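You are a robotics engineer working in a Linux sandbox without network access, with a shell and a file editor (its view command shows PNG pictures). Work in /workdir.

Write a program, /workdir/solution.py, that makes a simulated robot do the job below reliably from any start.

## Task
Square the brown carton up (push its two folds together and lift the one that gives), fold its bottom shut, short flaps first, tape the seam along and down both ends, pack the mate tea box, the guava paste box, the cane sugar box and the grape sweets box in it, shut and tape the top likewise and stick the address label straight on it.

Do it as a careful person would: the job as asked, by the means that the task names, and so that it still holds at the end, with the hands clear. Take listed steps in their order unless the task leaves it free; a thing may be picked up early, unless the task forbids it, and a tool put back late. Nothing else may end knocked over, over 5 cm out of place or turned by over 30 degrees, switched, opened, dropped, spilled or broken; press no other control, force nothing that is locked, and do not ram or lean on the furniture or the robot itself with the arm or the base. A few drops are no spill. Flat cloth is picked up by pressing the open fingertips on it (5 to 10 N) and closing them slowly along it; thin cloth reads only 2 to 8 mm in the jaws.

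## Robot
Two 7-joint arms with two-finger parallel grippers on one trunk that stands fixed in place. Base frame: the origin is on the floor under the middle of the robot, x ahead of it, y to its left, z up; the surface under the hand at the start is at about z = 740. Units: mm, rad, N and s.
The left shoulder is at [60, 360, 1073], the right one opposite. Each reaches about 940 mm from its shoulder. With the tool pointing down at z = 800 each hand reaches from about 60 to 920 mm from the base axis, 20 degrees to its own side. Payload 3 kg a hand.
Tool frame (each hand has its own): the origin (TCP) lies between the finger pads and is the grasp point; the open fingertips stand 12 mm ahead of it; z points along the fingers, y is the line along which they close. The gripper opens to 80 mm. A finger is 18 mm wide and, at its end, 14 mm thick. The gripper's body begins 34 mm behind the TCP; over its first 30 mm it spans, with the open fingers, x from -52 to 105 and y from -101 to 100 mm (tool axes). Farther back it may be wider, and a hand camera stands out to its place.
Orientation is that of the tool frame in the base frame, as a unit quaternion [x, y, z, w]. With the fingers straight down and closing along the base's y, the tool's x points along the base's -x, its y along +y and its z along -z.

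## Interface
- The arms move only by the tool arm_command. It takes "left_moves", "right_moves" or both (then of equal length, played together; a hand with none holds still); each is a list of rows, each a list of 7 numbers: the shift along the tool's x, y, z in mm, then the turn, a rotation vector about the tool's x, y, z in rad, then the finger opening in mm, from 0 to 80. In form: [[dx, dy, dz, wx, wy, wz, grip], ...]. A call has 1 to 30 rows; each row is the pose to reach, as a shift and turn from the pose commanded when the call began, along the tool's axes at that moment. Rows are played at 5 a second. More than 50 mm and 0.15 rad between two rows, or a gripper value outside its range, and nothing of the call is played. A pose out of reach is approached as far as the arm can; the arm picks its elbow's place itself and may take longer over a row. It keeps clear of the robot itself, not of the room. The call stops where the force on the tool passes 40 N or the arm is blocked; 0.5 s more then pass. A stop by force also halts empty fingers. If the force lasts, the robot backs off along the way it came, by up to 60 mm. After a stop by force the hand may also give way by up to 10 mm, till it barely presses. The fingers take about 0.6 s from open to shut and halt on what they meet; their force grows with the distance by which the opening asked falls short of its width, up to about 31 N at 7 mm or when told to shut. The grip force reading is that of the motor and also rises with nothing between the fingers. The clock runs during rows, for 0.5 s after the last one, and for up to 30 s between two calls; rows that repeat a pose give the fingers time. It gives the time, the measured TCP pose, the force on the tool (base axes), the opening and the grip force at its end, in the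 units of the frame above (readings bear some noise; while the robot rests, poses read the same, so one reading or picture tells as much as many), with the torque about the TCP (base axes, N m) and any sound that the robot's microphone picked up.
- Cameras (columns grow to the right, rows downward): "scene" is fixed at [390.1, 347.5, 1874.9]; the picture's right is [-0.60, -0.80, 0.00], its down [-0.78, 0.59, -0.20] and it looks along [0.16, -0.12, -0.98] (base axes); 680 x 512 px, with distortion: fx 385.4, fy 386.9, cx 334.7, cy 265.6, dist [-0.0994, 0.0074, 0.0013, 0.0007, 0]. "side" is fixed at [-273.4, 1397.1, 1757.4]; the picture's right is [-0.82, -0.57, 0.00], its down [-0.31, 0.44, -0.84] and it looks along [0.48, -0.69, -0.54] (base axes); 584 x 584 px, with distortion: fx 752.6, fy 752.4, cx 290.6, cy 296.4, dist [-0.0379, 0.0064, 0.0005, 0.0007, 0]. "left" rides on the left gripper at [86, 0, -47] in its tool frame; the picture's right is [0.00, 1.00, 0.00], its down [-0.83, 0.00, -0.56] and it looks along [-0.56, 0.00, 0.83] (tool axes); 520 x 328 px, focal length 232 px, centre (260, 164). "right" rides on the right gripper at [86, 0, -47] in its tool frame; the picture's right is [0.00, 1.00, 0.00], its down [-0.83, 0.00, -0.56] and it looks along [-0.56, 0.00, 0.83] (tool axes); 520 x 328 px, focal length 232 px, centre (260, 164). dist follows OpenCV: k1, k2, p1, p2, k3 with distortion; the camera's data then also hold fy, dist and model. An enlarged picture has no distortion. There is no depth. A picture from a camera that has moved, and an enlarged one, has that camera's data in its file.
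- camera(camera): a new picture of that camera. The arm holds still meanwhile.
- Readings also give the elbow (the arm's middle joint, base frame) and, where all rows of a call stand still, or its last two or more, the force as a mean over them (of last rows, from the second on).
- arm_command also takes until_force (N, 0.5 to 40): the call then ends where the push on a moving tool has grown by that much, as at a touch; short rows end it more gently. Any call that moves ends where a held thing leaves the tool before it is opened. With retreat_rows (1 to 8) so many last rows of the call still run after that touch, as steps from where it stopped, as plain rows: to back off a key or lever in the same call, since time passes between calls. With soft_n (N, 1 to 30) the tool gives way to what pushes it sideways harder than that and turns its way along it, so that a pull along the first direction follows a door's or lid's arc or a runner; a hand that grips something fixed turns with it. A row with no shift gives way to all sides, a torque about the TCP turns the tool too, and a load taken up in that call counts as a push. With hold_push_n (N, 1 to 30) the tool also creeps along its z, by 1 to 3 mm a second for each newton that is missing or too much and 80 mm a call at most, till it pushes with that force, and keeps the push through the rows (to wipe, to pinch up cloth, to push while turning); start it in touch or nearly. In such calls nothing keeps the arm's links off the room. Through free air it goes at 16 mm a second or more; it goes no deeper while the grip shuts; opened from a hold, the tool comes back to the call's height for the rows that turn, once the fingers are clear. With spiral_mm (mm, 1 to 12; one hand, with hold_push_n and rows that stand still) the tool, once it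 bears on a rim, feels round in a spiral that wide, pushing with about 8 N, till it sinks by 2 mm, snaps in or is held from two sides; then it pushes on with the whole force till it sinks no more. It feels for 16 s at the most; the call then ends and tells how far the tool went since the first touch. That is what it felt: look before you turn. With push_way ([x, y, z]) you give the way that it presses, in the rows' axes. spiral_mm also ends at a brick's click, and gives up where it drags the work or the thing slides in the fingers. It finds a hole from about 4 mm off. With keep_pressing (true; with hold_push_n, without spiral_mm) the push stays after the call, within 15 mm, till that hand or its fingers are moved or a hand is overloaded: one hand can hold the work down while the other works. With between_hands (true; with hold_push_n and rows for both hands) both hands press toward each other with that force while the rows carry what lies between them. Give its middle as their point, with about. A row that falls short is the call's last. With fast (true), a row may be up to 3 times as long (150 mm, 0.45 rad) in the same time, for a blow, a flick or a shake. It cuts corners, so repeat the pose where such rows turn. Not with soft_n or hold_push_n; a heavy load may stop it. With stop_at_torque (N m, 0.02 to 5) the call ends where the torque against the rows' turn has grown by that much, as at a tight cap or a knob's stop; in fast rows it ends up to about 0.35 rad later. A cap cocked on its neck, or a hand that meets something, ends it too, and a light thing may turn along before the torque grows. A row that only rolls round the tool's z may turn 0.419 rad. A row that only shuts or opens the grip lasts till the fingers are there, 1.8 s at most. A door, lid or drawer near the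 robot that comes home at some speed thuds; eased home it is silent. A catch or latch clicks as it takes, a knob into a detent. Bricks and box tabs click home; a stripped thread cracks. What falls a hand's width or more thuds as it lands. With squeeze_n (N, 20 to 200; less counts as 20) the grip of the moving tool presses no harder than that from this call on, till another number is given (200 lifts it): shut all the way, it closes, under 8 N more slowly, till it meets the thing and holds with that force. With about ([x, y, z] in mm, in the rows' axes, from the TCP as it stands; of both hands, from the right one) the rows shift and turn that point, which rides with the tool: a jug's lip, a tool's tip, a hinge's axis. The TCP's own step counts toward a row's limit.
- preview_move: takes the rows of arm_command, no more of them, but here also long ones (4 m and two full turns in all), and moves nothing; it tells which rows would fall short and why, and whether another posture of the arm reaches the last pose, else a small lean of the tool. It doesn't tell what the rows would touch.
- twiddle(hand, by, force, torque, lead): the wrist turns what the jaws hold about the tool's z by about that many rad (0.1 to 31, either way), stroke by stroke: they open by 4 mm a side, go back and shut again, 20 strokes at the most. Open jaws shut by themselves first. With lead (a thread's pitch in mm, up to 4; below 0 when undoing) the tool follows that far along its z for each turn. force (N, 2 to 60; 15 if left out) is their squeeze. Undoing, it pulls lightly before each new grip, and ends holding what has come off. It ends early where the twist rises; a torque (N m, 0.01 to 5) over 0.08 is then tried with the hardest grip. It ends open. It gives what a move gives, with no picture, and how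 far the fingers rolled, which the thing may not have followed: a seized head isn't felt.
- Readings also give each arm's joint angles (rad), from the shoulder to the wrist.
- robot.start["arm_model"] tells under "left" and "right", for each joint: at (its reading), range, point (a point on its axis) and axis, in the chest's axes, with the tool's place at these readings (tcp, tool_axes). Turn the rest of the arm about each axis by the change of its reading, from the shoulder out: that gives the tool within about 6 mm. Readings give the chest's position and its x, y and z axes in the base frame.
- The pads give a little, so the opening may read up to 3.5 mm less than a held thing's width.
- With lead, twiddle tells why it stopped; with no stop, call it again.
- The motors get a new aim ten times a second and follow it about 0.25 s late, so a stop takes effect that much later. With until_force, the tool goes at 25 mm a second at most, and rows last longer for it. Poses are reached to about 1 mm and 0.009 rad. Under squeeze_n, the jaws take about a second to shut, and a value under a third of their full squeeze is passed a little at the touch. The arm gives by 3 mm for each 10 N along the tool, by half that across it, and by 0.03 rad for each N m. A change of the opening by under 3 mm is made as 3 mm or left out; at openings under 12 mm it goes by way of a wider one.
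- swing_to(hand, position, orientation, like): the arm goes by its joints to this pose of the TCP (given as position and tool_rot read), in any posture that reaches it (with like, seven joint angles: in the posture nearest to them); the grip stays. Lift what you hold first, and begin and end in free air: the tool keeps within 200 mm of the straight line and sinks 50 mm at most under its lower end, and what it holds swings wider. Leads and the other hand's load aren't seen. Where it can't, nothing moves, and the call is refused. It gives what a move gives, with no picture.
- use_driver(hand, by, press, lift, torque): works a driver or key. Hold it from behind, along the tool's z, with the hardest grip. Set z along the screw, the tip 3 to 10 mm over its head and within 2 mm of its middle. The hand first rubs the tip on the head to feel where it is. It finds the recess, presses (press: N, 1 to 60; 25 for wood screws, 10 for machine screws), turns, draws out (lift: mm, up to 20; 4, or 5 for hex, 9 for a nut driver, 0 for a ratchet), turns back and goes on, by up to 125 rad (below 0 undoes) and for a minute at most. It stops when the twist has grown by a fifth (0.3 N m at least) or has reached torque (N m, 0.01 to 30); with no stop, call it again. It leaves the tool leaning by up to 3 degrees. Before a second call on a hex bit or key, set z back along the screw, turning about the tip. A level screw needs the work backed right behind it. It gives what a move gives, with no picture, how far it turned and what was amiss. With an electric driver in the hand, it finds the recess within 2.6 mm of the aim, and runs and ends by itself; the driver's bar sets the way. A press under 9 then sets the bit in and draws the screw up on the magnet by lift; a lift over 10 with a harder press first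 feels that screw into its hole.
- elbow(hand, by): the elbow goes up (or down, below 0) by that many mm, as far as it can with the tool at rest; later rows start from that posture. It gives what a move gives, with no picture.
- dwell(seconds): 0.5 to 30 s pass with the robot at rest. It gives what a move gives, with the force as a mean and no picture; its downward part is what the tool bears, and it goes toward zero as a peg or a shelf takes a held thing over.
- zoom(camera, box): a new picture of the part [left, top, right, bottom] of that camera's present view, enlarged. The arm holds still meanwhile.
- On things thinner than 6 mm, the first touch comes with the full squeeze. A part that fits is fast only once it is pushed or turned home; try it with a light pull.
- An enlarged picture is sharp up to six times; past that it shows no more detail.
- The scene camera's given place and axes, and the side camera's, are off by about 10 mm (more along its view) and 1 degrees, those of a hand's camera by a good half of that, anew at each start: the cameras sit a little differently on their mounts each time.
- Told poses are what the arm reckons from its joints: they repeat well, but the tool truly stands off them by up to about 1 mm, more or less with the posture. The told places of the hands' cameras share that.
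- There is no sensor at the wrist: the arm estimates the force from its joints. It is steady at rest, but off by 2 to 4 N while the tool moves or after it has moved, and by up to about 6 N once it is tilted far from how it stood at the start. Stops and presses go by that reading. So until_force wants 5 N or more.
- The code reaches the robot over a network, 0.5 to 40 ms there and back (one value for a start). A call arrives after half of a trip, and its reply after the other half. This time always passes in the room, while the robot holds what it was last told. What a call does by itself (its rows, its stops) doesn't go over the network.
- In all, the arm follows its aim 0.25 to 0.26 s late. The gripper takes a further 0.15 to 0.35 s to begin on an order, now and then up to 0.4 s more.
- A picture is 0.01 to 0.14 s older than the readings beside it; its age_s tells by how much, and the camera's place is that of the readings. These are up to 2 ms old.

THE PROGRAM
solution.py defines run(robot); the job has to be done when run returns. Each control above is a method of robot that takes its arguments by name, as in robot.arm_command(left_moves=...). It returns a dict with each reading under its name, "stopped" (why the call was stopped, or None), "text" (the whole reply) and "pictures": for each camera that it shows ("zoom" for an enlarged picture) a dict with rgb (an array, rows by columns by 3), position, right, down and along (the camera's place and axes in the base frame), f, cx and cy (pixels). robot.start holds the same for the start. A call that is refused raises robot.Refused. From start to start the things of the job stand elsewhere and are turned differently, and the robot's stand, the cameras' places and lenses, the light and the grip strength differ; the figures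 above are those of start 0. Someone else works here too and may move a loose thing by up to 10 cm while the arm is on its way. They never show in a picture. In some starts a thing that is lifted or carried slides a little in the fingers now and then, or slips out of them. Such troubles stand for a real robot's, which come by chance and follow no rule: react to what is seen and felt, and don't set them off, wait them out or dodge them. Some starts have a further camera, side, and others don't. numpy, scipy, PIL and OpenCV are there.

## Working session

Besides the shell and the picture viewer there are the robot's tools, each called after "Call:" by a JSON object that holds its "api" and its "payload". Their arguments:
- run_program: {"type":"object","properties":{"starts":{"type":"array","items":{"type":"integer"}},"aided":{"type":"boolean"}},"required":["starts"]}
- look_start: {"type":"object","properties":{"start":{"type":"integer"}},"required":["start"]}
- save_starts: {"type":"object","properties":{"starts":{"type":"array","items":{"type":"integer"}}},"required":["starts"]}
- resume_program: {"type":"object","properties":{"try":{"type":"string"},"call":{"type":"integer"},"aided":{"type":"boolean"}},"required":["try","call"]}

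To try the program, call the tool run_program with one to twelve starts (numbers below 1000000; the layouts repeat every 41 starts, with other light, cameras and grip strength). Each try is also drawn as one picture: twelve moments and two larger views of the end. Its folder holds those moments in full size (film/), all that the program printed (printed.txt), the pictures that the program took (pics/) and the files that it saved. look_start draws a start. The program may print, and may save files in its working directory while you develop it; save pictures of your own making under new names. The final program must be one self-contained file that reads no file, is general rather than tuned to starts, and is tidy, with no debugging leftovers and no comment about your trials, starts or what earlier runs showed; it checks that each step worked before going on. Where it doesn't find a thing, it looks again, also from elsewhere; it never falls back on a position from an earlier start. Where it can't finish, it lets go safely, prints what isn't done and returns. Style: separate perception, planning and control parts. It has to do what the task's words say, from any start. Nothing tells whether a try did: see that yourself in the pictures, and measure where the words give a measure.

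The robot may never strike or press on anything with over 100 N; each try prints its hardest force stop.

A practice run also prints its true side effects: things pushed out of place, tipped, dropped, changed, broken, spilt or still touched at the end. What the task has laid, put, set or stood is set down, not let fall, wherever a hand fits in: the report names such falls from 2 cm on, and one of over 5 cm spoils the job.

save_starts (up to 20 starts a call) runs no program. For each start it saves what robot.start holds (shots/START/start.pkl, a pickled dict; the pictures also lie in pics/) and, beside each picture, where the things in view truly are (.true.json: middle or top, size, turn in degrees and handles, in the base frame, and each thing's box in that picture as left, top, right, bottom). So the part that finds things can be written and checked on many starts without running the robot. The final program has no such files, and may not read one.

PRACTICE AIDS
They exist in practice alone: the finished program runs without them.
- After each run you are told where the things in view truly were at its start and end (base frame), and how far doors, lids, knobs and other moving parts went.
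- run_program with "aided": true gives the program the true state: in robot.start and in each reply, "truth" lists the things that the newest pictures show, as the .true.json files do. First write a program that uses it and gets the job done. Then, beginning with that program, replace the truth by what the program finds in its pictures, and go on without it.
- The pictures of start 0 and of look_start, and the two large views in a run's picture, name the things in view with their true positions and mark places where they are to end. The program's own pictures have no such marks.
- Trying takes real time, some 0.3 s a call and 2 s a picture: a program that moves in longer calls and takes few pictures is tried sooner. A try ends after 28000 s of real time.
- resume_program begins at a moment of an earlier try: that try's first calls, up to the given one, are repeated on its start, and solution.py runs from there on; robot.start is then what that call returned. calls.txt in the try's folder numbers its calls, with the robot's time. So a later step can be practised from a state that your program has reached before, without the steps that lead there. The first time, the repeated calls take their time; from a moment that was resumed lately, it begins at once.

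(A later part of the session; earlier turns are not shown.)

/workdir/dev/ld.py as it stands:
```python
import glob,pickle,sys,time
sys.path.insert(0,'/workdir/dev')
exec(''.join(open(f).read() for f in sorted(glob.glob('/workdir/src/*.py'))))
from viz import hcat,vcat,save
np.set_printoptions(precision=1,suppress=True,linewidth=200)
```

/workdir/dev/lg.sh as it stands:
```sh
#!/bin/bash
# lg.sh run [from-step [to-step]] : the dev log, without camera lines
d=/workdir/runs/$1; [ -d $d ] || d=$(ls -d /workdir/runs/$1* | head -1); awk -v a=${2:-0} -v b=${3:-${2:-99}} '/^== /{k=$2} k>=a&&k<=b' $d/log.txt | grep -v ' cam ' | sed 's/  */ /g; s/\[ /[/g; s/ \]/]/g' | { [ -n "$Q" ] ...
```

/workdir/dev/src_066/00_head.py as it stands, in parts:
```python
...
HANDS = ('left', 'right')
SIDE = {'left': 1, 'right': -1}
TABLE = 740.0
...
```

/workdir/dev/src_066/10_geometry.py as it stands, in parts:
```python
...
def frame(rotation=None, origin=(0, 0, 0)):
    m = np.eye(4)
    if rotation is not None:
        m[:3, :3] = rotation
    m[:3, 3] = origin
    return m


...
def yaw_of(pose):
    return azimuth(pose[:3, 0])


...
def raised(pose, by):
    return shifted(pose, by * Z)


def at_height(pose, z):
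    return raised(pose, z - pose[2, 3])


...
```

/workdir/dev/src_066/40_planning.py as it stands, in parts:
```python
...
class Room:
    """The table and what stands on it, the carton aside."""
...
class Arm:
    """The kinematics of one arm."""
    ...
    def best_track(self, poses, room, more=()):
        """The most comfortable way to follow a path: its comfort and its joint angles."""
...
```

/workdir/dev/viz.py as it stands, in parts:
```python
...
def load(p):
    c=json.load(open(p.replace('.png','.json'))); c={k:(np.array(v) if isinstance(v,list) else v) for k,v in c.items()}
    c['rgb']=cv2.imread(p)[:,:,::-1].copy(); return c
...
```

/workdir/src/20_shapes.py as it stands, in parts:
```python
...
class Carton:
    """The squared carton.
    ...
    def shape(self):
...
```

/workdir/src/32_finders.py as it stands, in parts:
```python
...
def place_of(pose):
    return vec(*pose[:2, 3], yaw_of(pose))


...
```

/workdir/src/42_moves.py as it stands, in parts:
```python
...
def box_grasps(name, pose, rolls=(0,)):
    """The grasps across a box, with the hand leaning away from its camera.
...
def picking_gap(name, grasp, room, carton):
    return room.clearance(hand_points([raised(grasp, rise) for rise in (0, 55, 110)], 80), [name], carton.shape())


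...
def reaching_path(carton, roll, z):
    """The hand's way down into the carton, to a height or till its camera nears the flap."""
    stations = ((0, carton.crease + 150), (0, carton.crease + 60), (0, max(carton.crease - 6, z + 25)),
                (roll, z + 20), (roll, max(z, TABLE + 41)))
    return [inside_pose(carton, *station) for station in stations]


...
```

```bash
cd /workdir; for a in "066_start3 289 300" "066_start7 237 250"; do set -- $a; awk -v a=$2 -v b=$3 '/^#/{k=substr($1,2)+0} k>=a&&k<=b' runs/$1/log.txt | grep -v ' cam ' | sed 's/  */ /g; s/ q\[[^]]*\]//g; s/| C\[[^]]*\]//' | cut -c1-260; echo; done; grep -hE "SETBACK|INJECT|STOCK" runs/067_start{2,15,5}/log.txt | sed 's/  */ /g' | cut -c1-200
```

```text
#289 454s pack/take_box L[616 458 771] F[0.9 0.2 0. ] w80  y-89 t90 w91 bb=90 bt=-54 fb=90 ft=-53 lb=90 rb=90 
#290 455s grip_gently/grip L[616 458 771] F[ 0.7 0.3 -0.2] w58  y-89 t90 w91 bb=90 bt=-54 fb=90 ft=-53 lb=90 rb=90 f0.1
#291 457s grip_gently/grip L[616 457 771] F[1. 0.8 0.1] w53  y-89 t90 w91 bb=90 bt=-54 fb=90 ft=-53 lb=90 rb=90 f9.5
#292 458s pack/take_box L[617 458 816] F[ 0.8 -0.4 -5.4] w53  y-89 t90 w91 bb=90 bt=-54 fb=90 ft=-53 lb=90 rb=90 
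#294 462s put_in/bring L[ 658 288 1012] F[ 0.6 -1. -3. ] w53  y-89 t90 w91 bb=90 bt=-54 fb=90 ft=-53 lb=90 rb=90 
 MOVED guava paste box [658.0, 277.0, 1002.0] [637.0, 290.0, 757.0] 74.0
#295 464s put_in/bring L[ 645 182 1012] F[ 1.7 0.7 -0.6] w51  y-89 t90 w91 bb=90 bt=-54 fb=90 ft=-53 lb=90 rb=90 stopped in row 6 (left hand): the held thing left the tool; the commanded pose is now the measured one heard: thud
 SETBACK stopped in row 6 (left hand): the held thing left the tool; the commanded pose is now the measured one
#296 466s _run_module_as_main/stand_back L[ 644 182 1053] F[ 1.1 -0.2 -1.6] w51  y-89 t90 w91 bb=90 bt=-54 fb=90 ft=-53 lb=90 rb=90 
#297 467s stand_back/rise L[ 644 182 1141] F[ 0.4 -0.4 0.3] w51  y-89 t90 w91 bb=90 bt=-54 fb=90 ft=-53 lb=90 rb=90 
#298 468s _run_module_as_main/stand_back R[ 567 -336 1170] F[ 2.1 -0.9 -0.8] w80  y-89 t90 w91 bb=90 bt=-54 fb=90 ft=-53 lb=90 rb=90 

 locate other [542.3 169.6 5.1] score 0.00 sup 0.64/287 mate tea box err[0.3 0.6] 0.1
#238 386s pack/take_box L[548 170 775] F[-0.3 0. 0.5] w80  y-101 t90 w91 bb=90 bt=-54 fb=90 ft=-54 lb=90 rb=91 
#239 387s grip_gently/grip L[548 170 775] F[-0.3 0.1 0.5] w60  y-101 t90 w91 bb=90 bt=-54 fb=90 ft=-54 lb=90 rb=91 f0.1
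#240 389s grip_gently/grip L[548 170 775] F[-0.3 -0.1 0.6] w55  y-101 t90 w91 bb=90 bt=-54 fb=90 ft=-54 lb=90 rb=91 f8.3
#241 390s pack/take_box L[548 170 820] F[-0.2 0.8 -1.7] w55  y-101 t90 w91 bb=90 bt=-54 fb=90 ft=-54 lb=90 rb=91 
 MOVED mate tea box [542.0, 170.0, 804.0] [582.0, 137.0, 759.0] 24.0
#243 393s put_in/bring L[ 595 146 1007] F[-0.4 0.3 0.4] w52  y-101 t90 w91 bb=90 bt=-54 fb=90 ft=-54 lb=90 rb=91 stopped in row 10 (left hand): the held thing left the tool; the commanded pose is now the measured one heard: thud
 SETBACK stopped in row 10 (left hand): the held thing left the tool; the commanded pose is now the measured one
#244 394s _run_module_as_main/stand_back L[ 595 146 1046] F[-0.5 -0.5 -0.6] w52  y-101 t90 w91 bb=90 bt=-54 fb=90 ft=-54 lb=90 rb=91 
#245 396s stand_back/rise L[ 595 146 1138] F[-0.6 0.9 0.5] w52  y-101 t90 w91 bb=90 bt=-54 fb=90 ft=-54 lb=90 rb=91 
#246 397s _run_module_as_main/stand_back R[ 553 -266 1170] F[ 1.9 1.9 -2.3] w80  y-101 t90 w91 bb=90 bt=-54 fb=90 ft=-54 lb=90 rb=91 
#249 399s look_from/travel L[ 555 112 1130] F[-0.9 -0.7 0.3] w80 R[ 554 -268 1130] F[0.3 1.6 0.4] w80  y-101 t90 w91 bb=90 bt=-54 fb=90 ft=-54 lb=90 rb=91 

 SETBACK the carton seems to have been moved
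 STOCK []
 INJECT at [640.9 138.9 989.8] r 151
 SETBACK the held thing left the tool
 STOCK [('mate', [-10, -74, 766], -5, 0), ('guav', [-12, 10, 763], 0, 4), ('cane', [135, 204, 766], 63, 90)]
 SETBACK the cane sugar box seems to have been moved
 STOCK [('mate', [-11, -74, 766], -5, 0), ('guav', [-12, 10, 763], 0, 4), ('cane', [135, 204, 766], 63, 90)]
 SETBACK the cane sugar box seems to have been moved
 STOCK [('mate', [-11, -74, 766], -5, 0), ('guav', [-12, 10, 763], 0, 4), ('cane', [135, 203, 766], 63, 90)]
 SETBACK the fingers have missed the cane sugar box
 STOCK [('mate', [-11, -74, 766], -5, 0), ('guav', [-12, 10, 763], 0, 4), ('cane', [135, 203, 766], 63, 90)]
 SETBACK the cane sugar box seems to have been moved
 STOCK [('mate', [-10, -75, 766], -5, 0), ('guav', [-12, 9, 763], 0, 4), ('cane', [135, 202, 766], 63, 90)]
 SETBACK the fingers have missed the cane sugar box
 STOCK [('mate', [-11, -74, 766], -5, 0), ('guav', [-12, 10, 763], 0, 4), ('cane', [134, 203, 766], 64, 90)]
 SETBACK the fingers have missed the cane sugar box
 STOCK [('mate', [-11, -74, 766], -5, 0), ('guav', [-12, 10, 763], 0, 4), ('cane', [134, 202, 766], 64, 90)]
 SETBACK the cane sugar box seems to have been moved
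 SETBACK the guava paste box is not to be seen
 STOCK []
 INJECT at [ 563.3 24.9 1004.2] r 78
 SETBACK the held thing left the tool
 STOCK [('mate', [-11, -79, 767], -3, 1), ('guav', [-7, 13, 763], -6, 4)]
 INJECT at [615.3 84.4 996.3] r 128
 SETBACK the held thing left the tool
 STOCK [('mate', [-11, -79, 767], -4, 1), ('guav', [-6, 8, 763], -3, 4), ('cane', [-12, 0, 794], 0, 4), ('grap', [82, 269, 765], -83, 90)]
 SETBACK the fingers have missed the grape sweets box
 STOCK [('mate', [-11, -79, 767], -4, 1), ('guav', [-6, 8, 763], -3, 4), ('cane', [-12, 0, 794], 0, 4), ('grap', [79, 268, 765], -84, 90)]
 SETBACK the fingers have missed the grape sweets box
 STOCK [('mate', [-11, -79, 767], -4, 1), ('guav', [-6, 8, 763], -3, 4), ('cane', [-12, 0, 794], 0, 4), ('grap', [79, 268, 765], -85, 90)]
 SETBACK the grape sweets box seems to have been moved
 STOCK [('mate', [-11, -79, 767], -4, 1), ('guav', [-6, 8, 763], -3, 4), ('cane', [-12, 0, 794], 0, 4), ('grap', [78, 268, 765], -85, 90)]
 SETBACK the fingers have missed the grape sweets box
 STOCK [('mate', [-11, -79, 767], -4, 1), ('guav', [-6, 8, 763], -3, 4), ('cane', [-12, 0, 794], 0, 4), ('grap', [79, 268, 765], -85, 90)]
 SETBACK the fingers have missed the grape sweets box
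 STOCK [('mate', [-11, -79, 767], -4, 1), ('guav', [-6, 9, 763], -3, 4), ('cane', [-12, 0, 794], 0, 4), ('grap', [79, 268, 765], -85, 90)]
 SETBACK the fingers have missed the grape sweets box
 STOCK [('mate', [-11, -79, 767], -4, 1), ('guav', [-6, 8, 763], -3, 4), ('cane', [-12, 0, 794], 0, 4), ('grap', [78, 268, 765], -85, 90)]
 SETBACK the fingers have missed the grape sweets box
 INJECT at [ 628.2 116.4 1039.9] r 126
 SETBACK the held thing left the tool
 STOCK [('mate', [9, 7, 766], 48, 180)]
 INJECT at [ 628.2 104.4 1019.3] r 117
 SETBACK the held thing left the tool
 STOCK [('mate', [19, -3, 766], 59, 180), ('guav', [-24, 45, 787], 5, 153)]
 SETBACK the work is out of the left arm's reach
 STOCK [('mate', [26, -5, 766], 59, 180), ('guav', [-18, 49, 786], 6, 154)]
 SETBACK the work is out of the left arm's reach
 STOCK [('mate', [26, -5, 766], 59, 180), ('guav', [-18, 49, 786], 6, 154)]
 SETBACK the work is out of the left arm's reach
 STOCK [('mate', [26, -5, 766], 59, 180), ('guav', [-18, 49, 786], 6, 154)]
 SETBACK the work is out of the left arm's reach
 STOCK [('mate', [26, -5, 766], 59, 180), ('guav', [-18, 49, 786], 6, 154)]
 SETBACK the work is out of the left arm's reach
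 STOCK [('mate', [26, -5, 766], 59, 180), ('guav', [-18, 49, 786], 6, 154)]
 SETBACK the work is out of the left arm's reach
 STOCK [('mate', [26, -5, 766], 59, 180), ('guav', [-18, 49, 786], 6, 154)]
 SETBACK the work is out of the left arm's reach
```

```bash
cd /workdir; dev/lg.sh 067_start8/ 10 10 | sed 's/| C\[[^]]*\]//' | head -30 | cut -c1-250; echo; grep -n "SETBACK\|^==" runs/067_start16/log.txt | cut -c1-150
```

```text
== 10 packing the guava paste box (after call 290)
#292 444s travel/call2 L[530 413 1129] F[0.4 1.6 0.3] w80  y-89 t90 w91 bb=90 bt=-55 fb=90 ft=-54 lb=90 rb=92 
 locate other [569.4 310.7 -5.9] score 0.64 sup 1.00/156 guava paste box err[-0.6 -1.3] 0.1
 sync left [1.1 1. -1.4] 0.4
#294 449s swing/call2 swing_to L[575 310 926] F[1.5 -0.5 -1.2] w80  y-89 t90 w91 bb=90 bt=-55 fb=90 ft=-54 lb=90 rb=92 
#295 450s travel/call2 L[575 310 926] F[1.7 -0.8 -1.4] w80  y-89 t90 w91 bb=90 bt=-55 fb=90 ft=-54 lb=90 rb=92 
#296 451s travel/call2 L[576 310 826] F[1.1 -0.5 0.1] w80  y-89 t90 w91 bb=90 bt=-55 fb=90 ft=-54 lb=90 rb=92 
 locate other [569.4 310.7 -5.9] score 0.00 sup 0.00/0 guava paste box err[-1.6 55.7] -0.9
 SETBACK the guava paste box seems to have been moved
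#298 453s stand_back/call2 L[576 310 866] F[1.3 0.1 -0.3] w80  y-89 t90 w91 bb=90 bt=-55 fb=90 ft=-54 lb=90 rb=92 
#299 455s rise/call2 L[575 310 966] F[0.8 -1.1 -0.1] w80  y-89 t90 w91 bb=90 bt=-55 fb=90 ft=-54 lb=90 rb=92 
#300 456s stand_back/call2 R[568 -340 1170] F[1.9 -0.4 -2.7] w80  y-89 t90 w91 bb=90 bt=-55 fb=90 ft=-54 lb=90 rb=92 
#301 458s rise/call2 L[575 310 1017] F[2.6 0.3 -1.3] w80 R[568 -340 1170] F[0.8 -1.1 -1.] w80  y-89 t90 w91 bb=90 bt=-55 fb=90 ft=-54 lb=90 rb=92 left hand out of reach, approached as far as the arm can: row 3 (row 
#302 458s stand_back/call2 L[575 310 1019] F[2.3 0.1 -1.] w80  y-89 t90 w91 bb=90 bt=-55 fb=90 ft=-54 lb=90 rb=92 left hand out of reach, approached as far as the arm can: row 1 (row 1: joint 5, 6 at its end (1 is a
#303 460s stand_back/call2 R[568 -340 1210] F[1.1 1.2 -2.9] w80  y-89 t90 w91 bb=90 bt=-55 fb=90 ft=-54 lb=90 rb=92 
#304 461s rise/call2 L[575 310 1020] F[1.5 -0.4 -0.8] w80 R[568 -340 1210] F[0.9 1.2 -2.8] w80  y-89 t90 w91 bb=90 bt=-55 fb=90 ft=-54 lb=90 rb=92 left hand out of reach, approached as far as the arm can: row 1 (row
#305 462s stand_back/call2 L[574 310 1022] F[2.4 -1.2 -0.5] w80  y-89 t90 w91 bb=90 bt=-55 fb=90 ft=-54 lb=90 rb=92 left hand out of reach, approached as far as the arm can: row 1 (row 1: joint 5, 6 at its end (1 is
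#306 463s stand_back/call2 R[568 -340 1249] F[1.4 -0.9 -1.8] w80  y-89 t90 w91 bb=90 bt=-55 fb=90 ft=-54 lb=90 rb=92 
#307 464s rise/call2 L[575 310 1023] F[2.2 -0.7 -1.6] w80 R[568 -340 1249] F[1.3 -0.8 -1.8] w80  y-89 t90 w91 bb=90 bt=-55 fb=90 ft=-54 lb=90 rb=92 left hand out of reach, approached as far as the arm can: row 1 (ro
#308 465s stand_back/call2 L[574 310 1025] F[1.7 -0.8 -0.4] w80  y-89 t90 w91 bb=90 bt=-55 fb=90 ft=-54 lb=90 rb=92 left hand out of reach, approached as far as the arm can: row 1 (row 1: joint 5, 6 at its end (1 is
#309 466s stand_back/call2 R[568 -340 1289] F[1.4 -0.4 -2.8] w80  y-89 t90 w91 bb=90 bt=-55 fb=90 ft=-54 lb=90 rb=92 
#310 467s rise/call2 L[574 311 1026] F[0.8 -0.9 -0.9] w80 R[568 -340 1289] F[0.3 -0.9 -2.7] w80  y-89 t90 w91 bb=90 bt=-55 fb=90 ft=-54 lb=90 rb=92 left hand out of reach, approached as far as the arm can: row 1 (ro
#311 468s stand_back/call2 L[574 310 1028] F[0.7 -1.1 -0.2] w80  y-89 t90 w91 bb=90 bt=-55 fb=90 ft=-54 lb=90 rb=92 left hand out of reach, approached as far as the arm can: row 1 (row 1: joint 5, 6 at its end (1 is
#312 470s stand_back/call2 R[568 -340 1329] F[0.9 0.5 -1.6] w80  y-89 t90 w91 bb=90 bt=-55 fb=90 ft=-54 lb=90 rb=92 
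#313 471s rise/call2 L[574 310 1028] F[0.6 -1. -0.8] w80 R[568 -340 1329] F[0.9 0.5 -1.5] w80  y-89 t90 w91 bb=90 bt=-55 fb=90 ft=-54 lb=90 rb=92 left hand out of reach, approached as far as the arm can: row 1 (row 
#314 471s stand_back/call2 L[574 311 1030] F[1. -0.7 -0.2] w80  y-89 t90 w91 bb=90 bt=-55 fb=90 ft=-54 lb=90 rb=92 left hand out of reach, approached as far as the arm can: row 1 (row 1: joint 5, 6 at its end (1 is 
#315 473s stand_back/call2 R[567 -340 1370] F[1. -1.2 -1.3] w80  y-89 t90 w91 bb=90 bt=-55 fb=90 ft=-54 lb=90 rb=92 
#316 474s rise/call2 L[574 311 1030] F[1. -0.8 -0.1] w80 R[568 -340 1370] F[1. -1.7 -0.9] w80  y-89 t90 w91 bb=90 bt=-55 fb=90 ft=-54 lb=90 rb=92 left hand out of reach, approached as far as the arm can: row 1 (row 
#317 474s stand_back/call2 L[574 311 1030] F[0.5 -1.4 1.1] w80  y-89 t90 w91 bb=90 bt=-55 fb=90 ft=-54 lb=90 rb=92 left hand out of reach, approached as far as the arm can: row 1 (row 1: joint 5, 6 at its end (1 is 
#318 476s stand_back/call2 R[567 -340 1410] F[0.9 0.2 -1.9] w80  y-89 t90 w91 bb=90 bt=-55 fb=90 ft=-54 lb=90 rb=92 

1:== 0 finding the things (after call 0)
26:== 1 squaring the carton (after call 16)
75:== 2 standing the carton on its top (after call 68)
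94:== 3 shutting the bottom (after call 87)
122:== 4 taping the bottom (after call 118)
146:   SETBACK stopped in row 8 (right hand): the held thing left the tool; the commanded pose is now the measured one
155:== 4 taping the bottom (after call 148)
226:== 5 putting the tape gun back (after call 215)
230:== 6 laying the carton down (after call 218)
246:== 7 standing the carton on its bottom (after call 235)
265:== 8 opening the top (after call 254)
280:== 9 packing the mate tea box (after call 270)
296:   SETBACK the held thing left the tool
305:== 9 packing the mate tea box (after call 291)
405:== 10 packing the guava paste box (after call 385)
426:   SETBACK the held thing left the tool
```

```bash
cd /workdir; Q=1 W=420 dev/lg.sh 067_start8/ 10 10 | sed 's/| C\[[^]]*\]//; s/y-89 t90.*rb=92//' | sed -n '2,7p;13,14p'; echo; sed -n '292,345p' runs/067_start16/log.txt | grep -v ' cam ' | sed 's/  */ /g; s/ q\[[^]]*\]//g; s/t90 w9.//; s/bb=9. //; s/fb=9. //;s/lb=9. //;s/rb=9. //' | cut -c1-220
```

```text
#292 444s travel/call2 L[530 413 1129] F[0.4 1.6 0.3] w80   
 locate other [569.4 310.7 -5.9] score 0.64 sup 1.00/156 guava paste box err[-0.6 -1.3] 0.1
 sync left [1.1 1. -1.4] 0.4
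#294 449s swing/call2 swing_to L[575 310 926] F[1.5 -0.5 -1.2] w80   
#295 450s travel/call2 L[575 310 926] F[1.7 -0.8 -1.4] w80   
#296 451s travel/call2 L[576 310 826] F[1.1 -0.5 0.1] w80   
#301 458s rise/call2 L[575 310 1017] F[2.6 0.3 -1.3] w80 R[568 -340 1170] F[0.8 -1.1 -1.] w80   left hand out of reach, approached as far as the arm can: row 3 (row 3: joint 5, 6 at its end (1 is at the shoulder); short by 24.0 mm and 0.017 rad)
#302 458s stand_back/call2 L[575 310 1019] F[2.3 0.1 -1.] w80   left hand out of reach, approached as far as the arm can: row 1 (row 1: joint 5, 6 at its end (1 is at the shoulder); short by 6.0 mm and 0.0 rad)

#281 427s take_box/call2 L[509 292 820] F[ 0.1 0.5 -3. ] w56 | C[655 11 802] y-90  bt=-54 ft=-53 
 INJECT at [ 563.5 34.1 1011.6] r 42
 MOVED mate tea box [509.0, 296.0, 804.0] [566.0, 28.0, 765.0] 6.0
#283 431s bring/call2 L[ 560 12 1013] F[ 1. -0.3 -0.5] w67 | C[655 11 802] y-90  bt=-54 ft=-53 heard: thud
 SETBACK the held thing left the tool
#284 432s stand_back/call2 L[ 559 12 1053] F[ 1.4 -0.4 0. ] w53 | C[655 11 802] y-90  bt=-54 ft=-53 
#285 434s rise/call2 L[ 559 11 1130] F[ 0.1 4.1 -0.1] w53 | C[655 11 802] y-90  bt=-54 ft=-53 
#286 435s stand_back/call2 R[ 555 -177 1170] F[-0.4 -0.7 0.1] w80 | C[655 11 802] y-90  bt=-54 ft=-53 
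#289 438s travel/call2 L[ 558 202 1130] F[1.2 1.1 0.6] w80 R[ 557 -180 1130] F[ 0.2 -0.4 0.8] w80 | C[655 11 802] y-90  bt=-54 ft=-53 
 carton [577.2 11. -0.6] skew 0.2 [-53.8 -54.3 -1.4 3.8] sup 0.75/1140 moved [-0.4 -0.2 -0. ] err[-1. -0.5 0.3] -0.6 | C[655 11 802] y-90  bt=-54 ft=-53 rb=90
 STOCK [('mate', [-11, 17, 765], 7, 4)]
== 9 packing the mate tea box (after call 291)
#292 preview left hand would fall short: row 1, 2, 3 (row 1: joint 1 at its end (1 is at the shoulder); short by 62.0 mm and 0.07 rad; no clear posture reaches the last pose from here; it does with the tool turned by [-0
#293 REFUSED swing_to it found no way there; nothing moved
#294 441s swing/call2 R[ 520 -500 1129] F[-1. -0.3 1.3] w80 | C[655 11 802] y-90  bt=-54 ft=-53 
#295 444s swing/call2 swing_to L[ 577 -51 1129] F[ 1.9 0.2 -0.2] w80 | C[655 11 802] y-90  bt=-54 ft=-53 
#297 446s travel/call2 L[ 577 -51 1130] F[ 2.2 0.5 -1.3] w80 R[ 557 -350 1129] F[-0.5 -0.7 0.9] w80 | C[655 11 802] y-90  bt=-54 ft=-53 
 inside mate tea box {'green': '0.147', 'red': '0.003', 'yellow': '0.014', 'purple': '0.000'} [('mate', [-11, 17, 765], 7, 4)]
 shows True
#301 preview right hand would fall short: row 1, 2, 3 (row 1: the arm would meet the other arm; short by 62.0 mm and 0.0 rad; no clear posture reaches the last pose from here; it does with the tool turned by [0.262, 0.0,
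#302 448s travel/call2 L[ 557 201 1130] F[-0.3 -0.6 -0.6] w80 R[ 556 -180 1130] F[ 0.7 -0.8 0.9] w80 | C[655 11 802] y-90  bt=-54 ft=-53 
 carton [577.3 11.4 -0.6] skew 0.2 [-53.1 -54.2 1.2 3.6] sup 0.74/1134 moved [0.1 0.3 0. ] err[-0.9 -0.1 0.3] -0.6 | C[655 11 802] y-90  bt=-54 ft=-53 rb=90
#305 preview left hand would fall short: row 1, 2, 3 (row 1: joint 1 at its end (1 is at the shoulder); short by 62.0 mm and 0.07 rad; no clear posture reaches the last pose from here; it does with the tool turned by [-0
#306 REFUSED swing_to it found no way there; nothing moved
#307 451s swing/call2 R[ 520 -499 1129] F[ 0.1 -1.1 0.1] w80 | C[655 11 802] y-90  bt=-54 ft=-53 
#308 453s swing/call2 swing_to L[ 577 -51 1130] F[0.3 0.4 0.9] w80 | C[655 11 802] y-90  bt=-54 ft=-53 
#310 456s travel/call2 L[ 577 -51 1130] F[-0.1 0.4 0.4] w80 R[ 556 -349 1130] F[-0.2 -1.5 -0.3] w80 | C[655 11 802] y-90  bt=-54 ft=-53 
 inside mate tea box {'green': '0.142', 'red': '0.004', 'yellow': '0.016', 'purple': '0.000'} [('mate', [-11, 17, 765], 7, 4)]
 shows True
 locate green and white [566.4 27.4 5.9] score 0.68 sup 0.88/160 mate tea box err[ 0.4 -0.6] -0.1
 find_box_inside -> [-11.1 16. 762.6]
#314 459s travel/call2 L[ 559 11 1130] F[ 0.1 1. -1.3] w73 | C[655 11 802] y-90  bt=-54 ft=-53 
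#315 460s travel/call2 L[ 559 11 1012] F[-0.3 0.4 1. ] w73 | C[655 11 802] y-90  bt=-54 ft=-53 
#316 462s reach_down/call2 L[559 11 923] F[ 0.5 0.8 -1.6] w73 | C[655 11 802] y-90  bt=-54 ft=-53 
#317 462s raise_elbow/call2 elbow L[559 11 922] F[ 0.9 0.2 -1.5] w73 | C[655 11 802] y-90  bt=-54 ft=-53 left hand out of reach, approached as far as the arm can: row 1
#318 468s reach_down/call2 L[559 28 797] F[0.4 1.9 0.8] w73 | C[655 10 802] y-90  bt=-54 ft=-53 
#319 470s reach_down/call2 L[560 28 788] F[2.2 0.4 2.7] w73 | C[654 10 802] y-91  bt=-54 ft=-53 stopped in row 7 (left hand): the force on the tool changed by as much as was asked; the commanded pose now lies on the row'
#320 475s rearrange/call2 L[562 -10 790] F[-2.2 10. 16. ] w75 | C[650 -2 804] y-93  bt=-54 ft=-53 
#321 478s grip/call2 L[562 -10 790] F[ 0.2 8.1 17.6] w69 | C[650 -4 806] y-93  bt=-54 ft=-53 
#322 478s grip/call2 L[562 -10 790] F[ 2.1 5.7 15.6] w69 | C[650 -4 806] y-93  bt=-54 ft=-53 
#323 480s rearrange/call2 L[558 -13 820] F[-0.6 1.2 -4.4] w67 | C[647 -8 836] y-93  bt=-54 ft=-53 
#324 482s nudge/call2 L[559 22 825] F[ 0.9 0. -1.6] w66 | C[653 1 802] y-99  bt=-54 ft=-53 
#325 483s nudge/call2 L[559 21 816] F[ 0.6 1.4 -0.7] w31 | C[653 1 802] y-99  bt=-54 ft=-53 
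#326 486s nudge/call2 L[559 21 799] F[0.6 0.4 1.3] w0 | C[653 1 802] y-99  bt=-54 ft=-53 stopped in row 8 (left hand): the force on the tool changed by as much as was asked; the commanded pose now lies on the row's line,
#327 488s leave_carton/call2 L[559 12 862] F[-0.8 -0.1 -0.8] w0 | C[653 1 802] y-99  bt=-54 ft=-53 
#328 490s rise/call2 L[ 559 13 1130] F[ 1.1 -0.2 -0.3] w0 R[ 557 -350 1130] F[ 0.1 -0.5 0. ] w80 | C[653 1 802] y-99  bt=-54 ft=-53 
```

```bash
cd /workdir; cp -r src dev/src_067; cat >> dev/ld.py <<'E'
import zlib
def state(run,k):
    S=pickle.loads(zlib.decompress(pickle.load(open(glob.glob('/workdir/runs/%s*/states.pkl'%run)[0],'rb'))[k]))
    room=Room(); vars(room).update(S['room']); m=S['model']
    chest=frame(np.transpose(m['chest axes']),m['chest position'])
    return S,room,S['carton'] and Carton(**S['carton']),{h:Arm(m['arm_model'][h],chest,SIDE[h]) for h in HANDS}
E
cat > dev/t32.py <<'E'
exec(open('/workdir/dev/ld.py').read())
S,room,carton,arms=state('067_start8',10); arm=arms['left']; name='guava paste box'; box=room.things[name]
print(place_of(box),place_of(carton.ground))
for grasp in box_grasps(name,box):
    pick=[raised(grasp,55),grasp]; onward=[at_height(grasp, carton.crease + 150), *reaching_path(carton, 0, TABLE + 50)[::4]]
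    print(yaw_of(grasp).round(),grasp[2,2].round(2),'gap',picking_gap(name,grasp,room,carton).round())
    for p in (pick+onward,pick):
        c,t=arm.best_track(p,room,carton.shape()); print('   ',round(c,2),None if t is None else t[0])
E
python3 dev/t32.py
```

```text
[569.4 311.7 173.7] [588.3  19.7   1.4]
174.0 -0.9 gap 69.0
    0.07 [ 0.4  0.5 -0.3  2.   0.2  1.1 -0.1]
    0.54 [ 0.4  0.5 -0.3  2.   0.2  1.1 -0.1]
-6.0 -0.9 gap 76.0
    -inf None
    0.55 [ 0.1  0.5  0.1  2.1  2.4 -0.1  0.8]
174.0 -0.95 gap 71.0
    0.07 [ 0.4  0.5 -0.3  2.1  0.2  0.9 -0.1]
    0.55 [ 0.4  0.5 -0.3  2.1  0.2  0.9 -0.1]
-6.0 -0.95 gap 75.0
    -inf None
    0.55 [ 0.1  0.3 -0.   2.5  0.2 -0.  -3.3]
```

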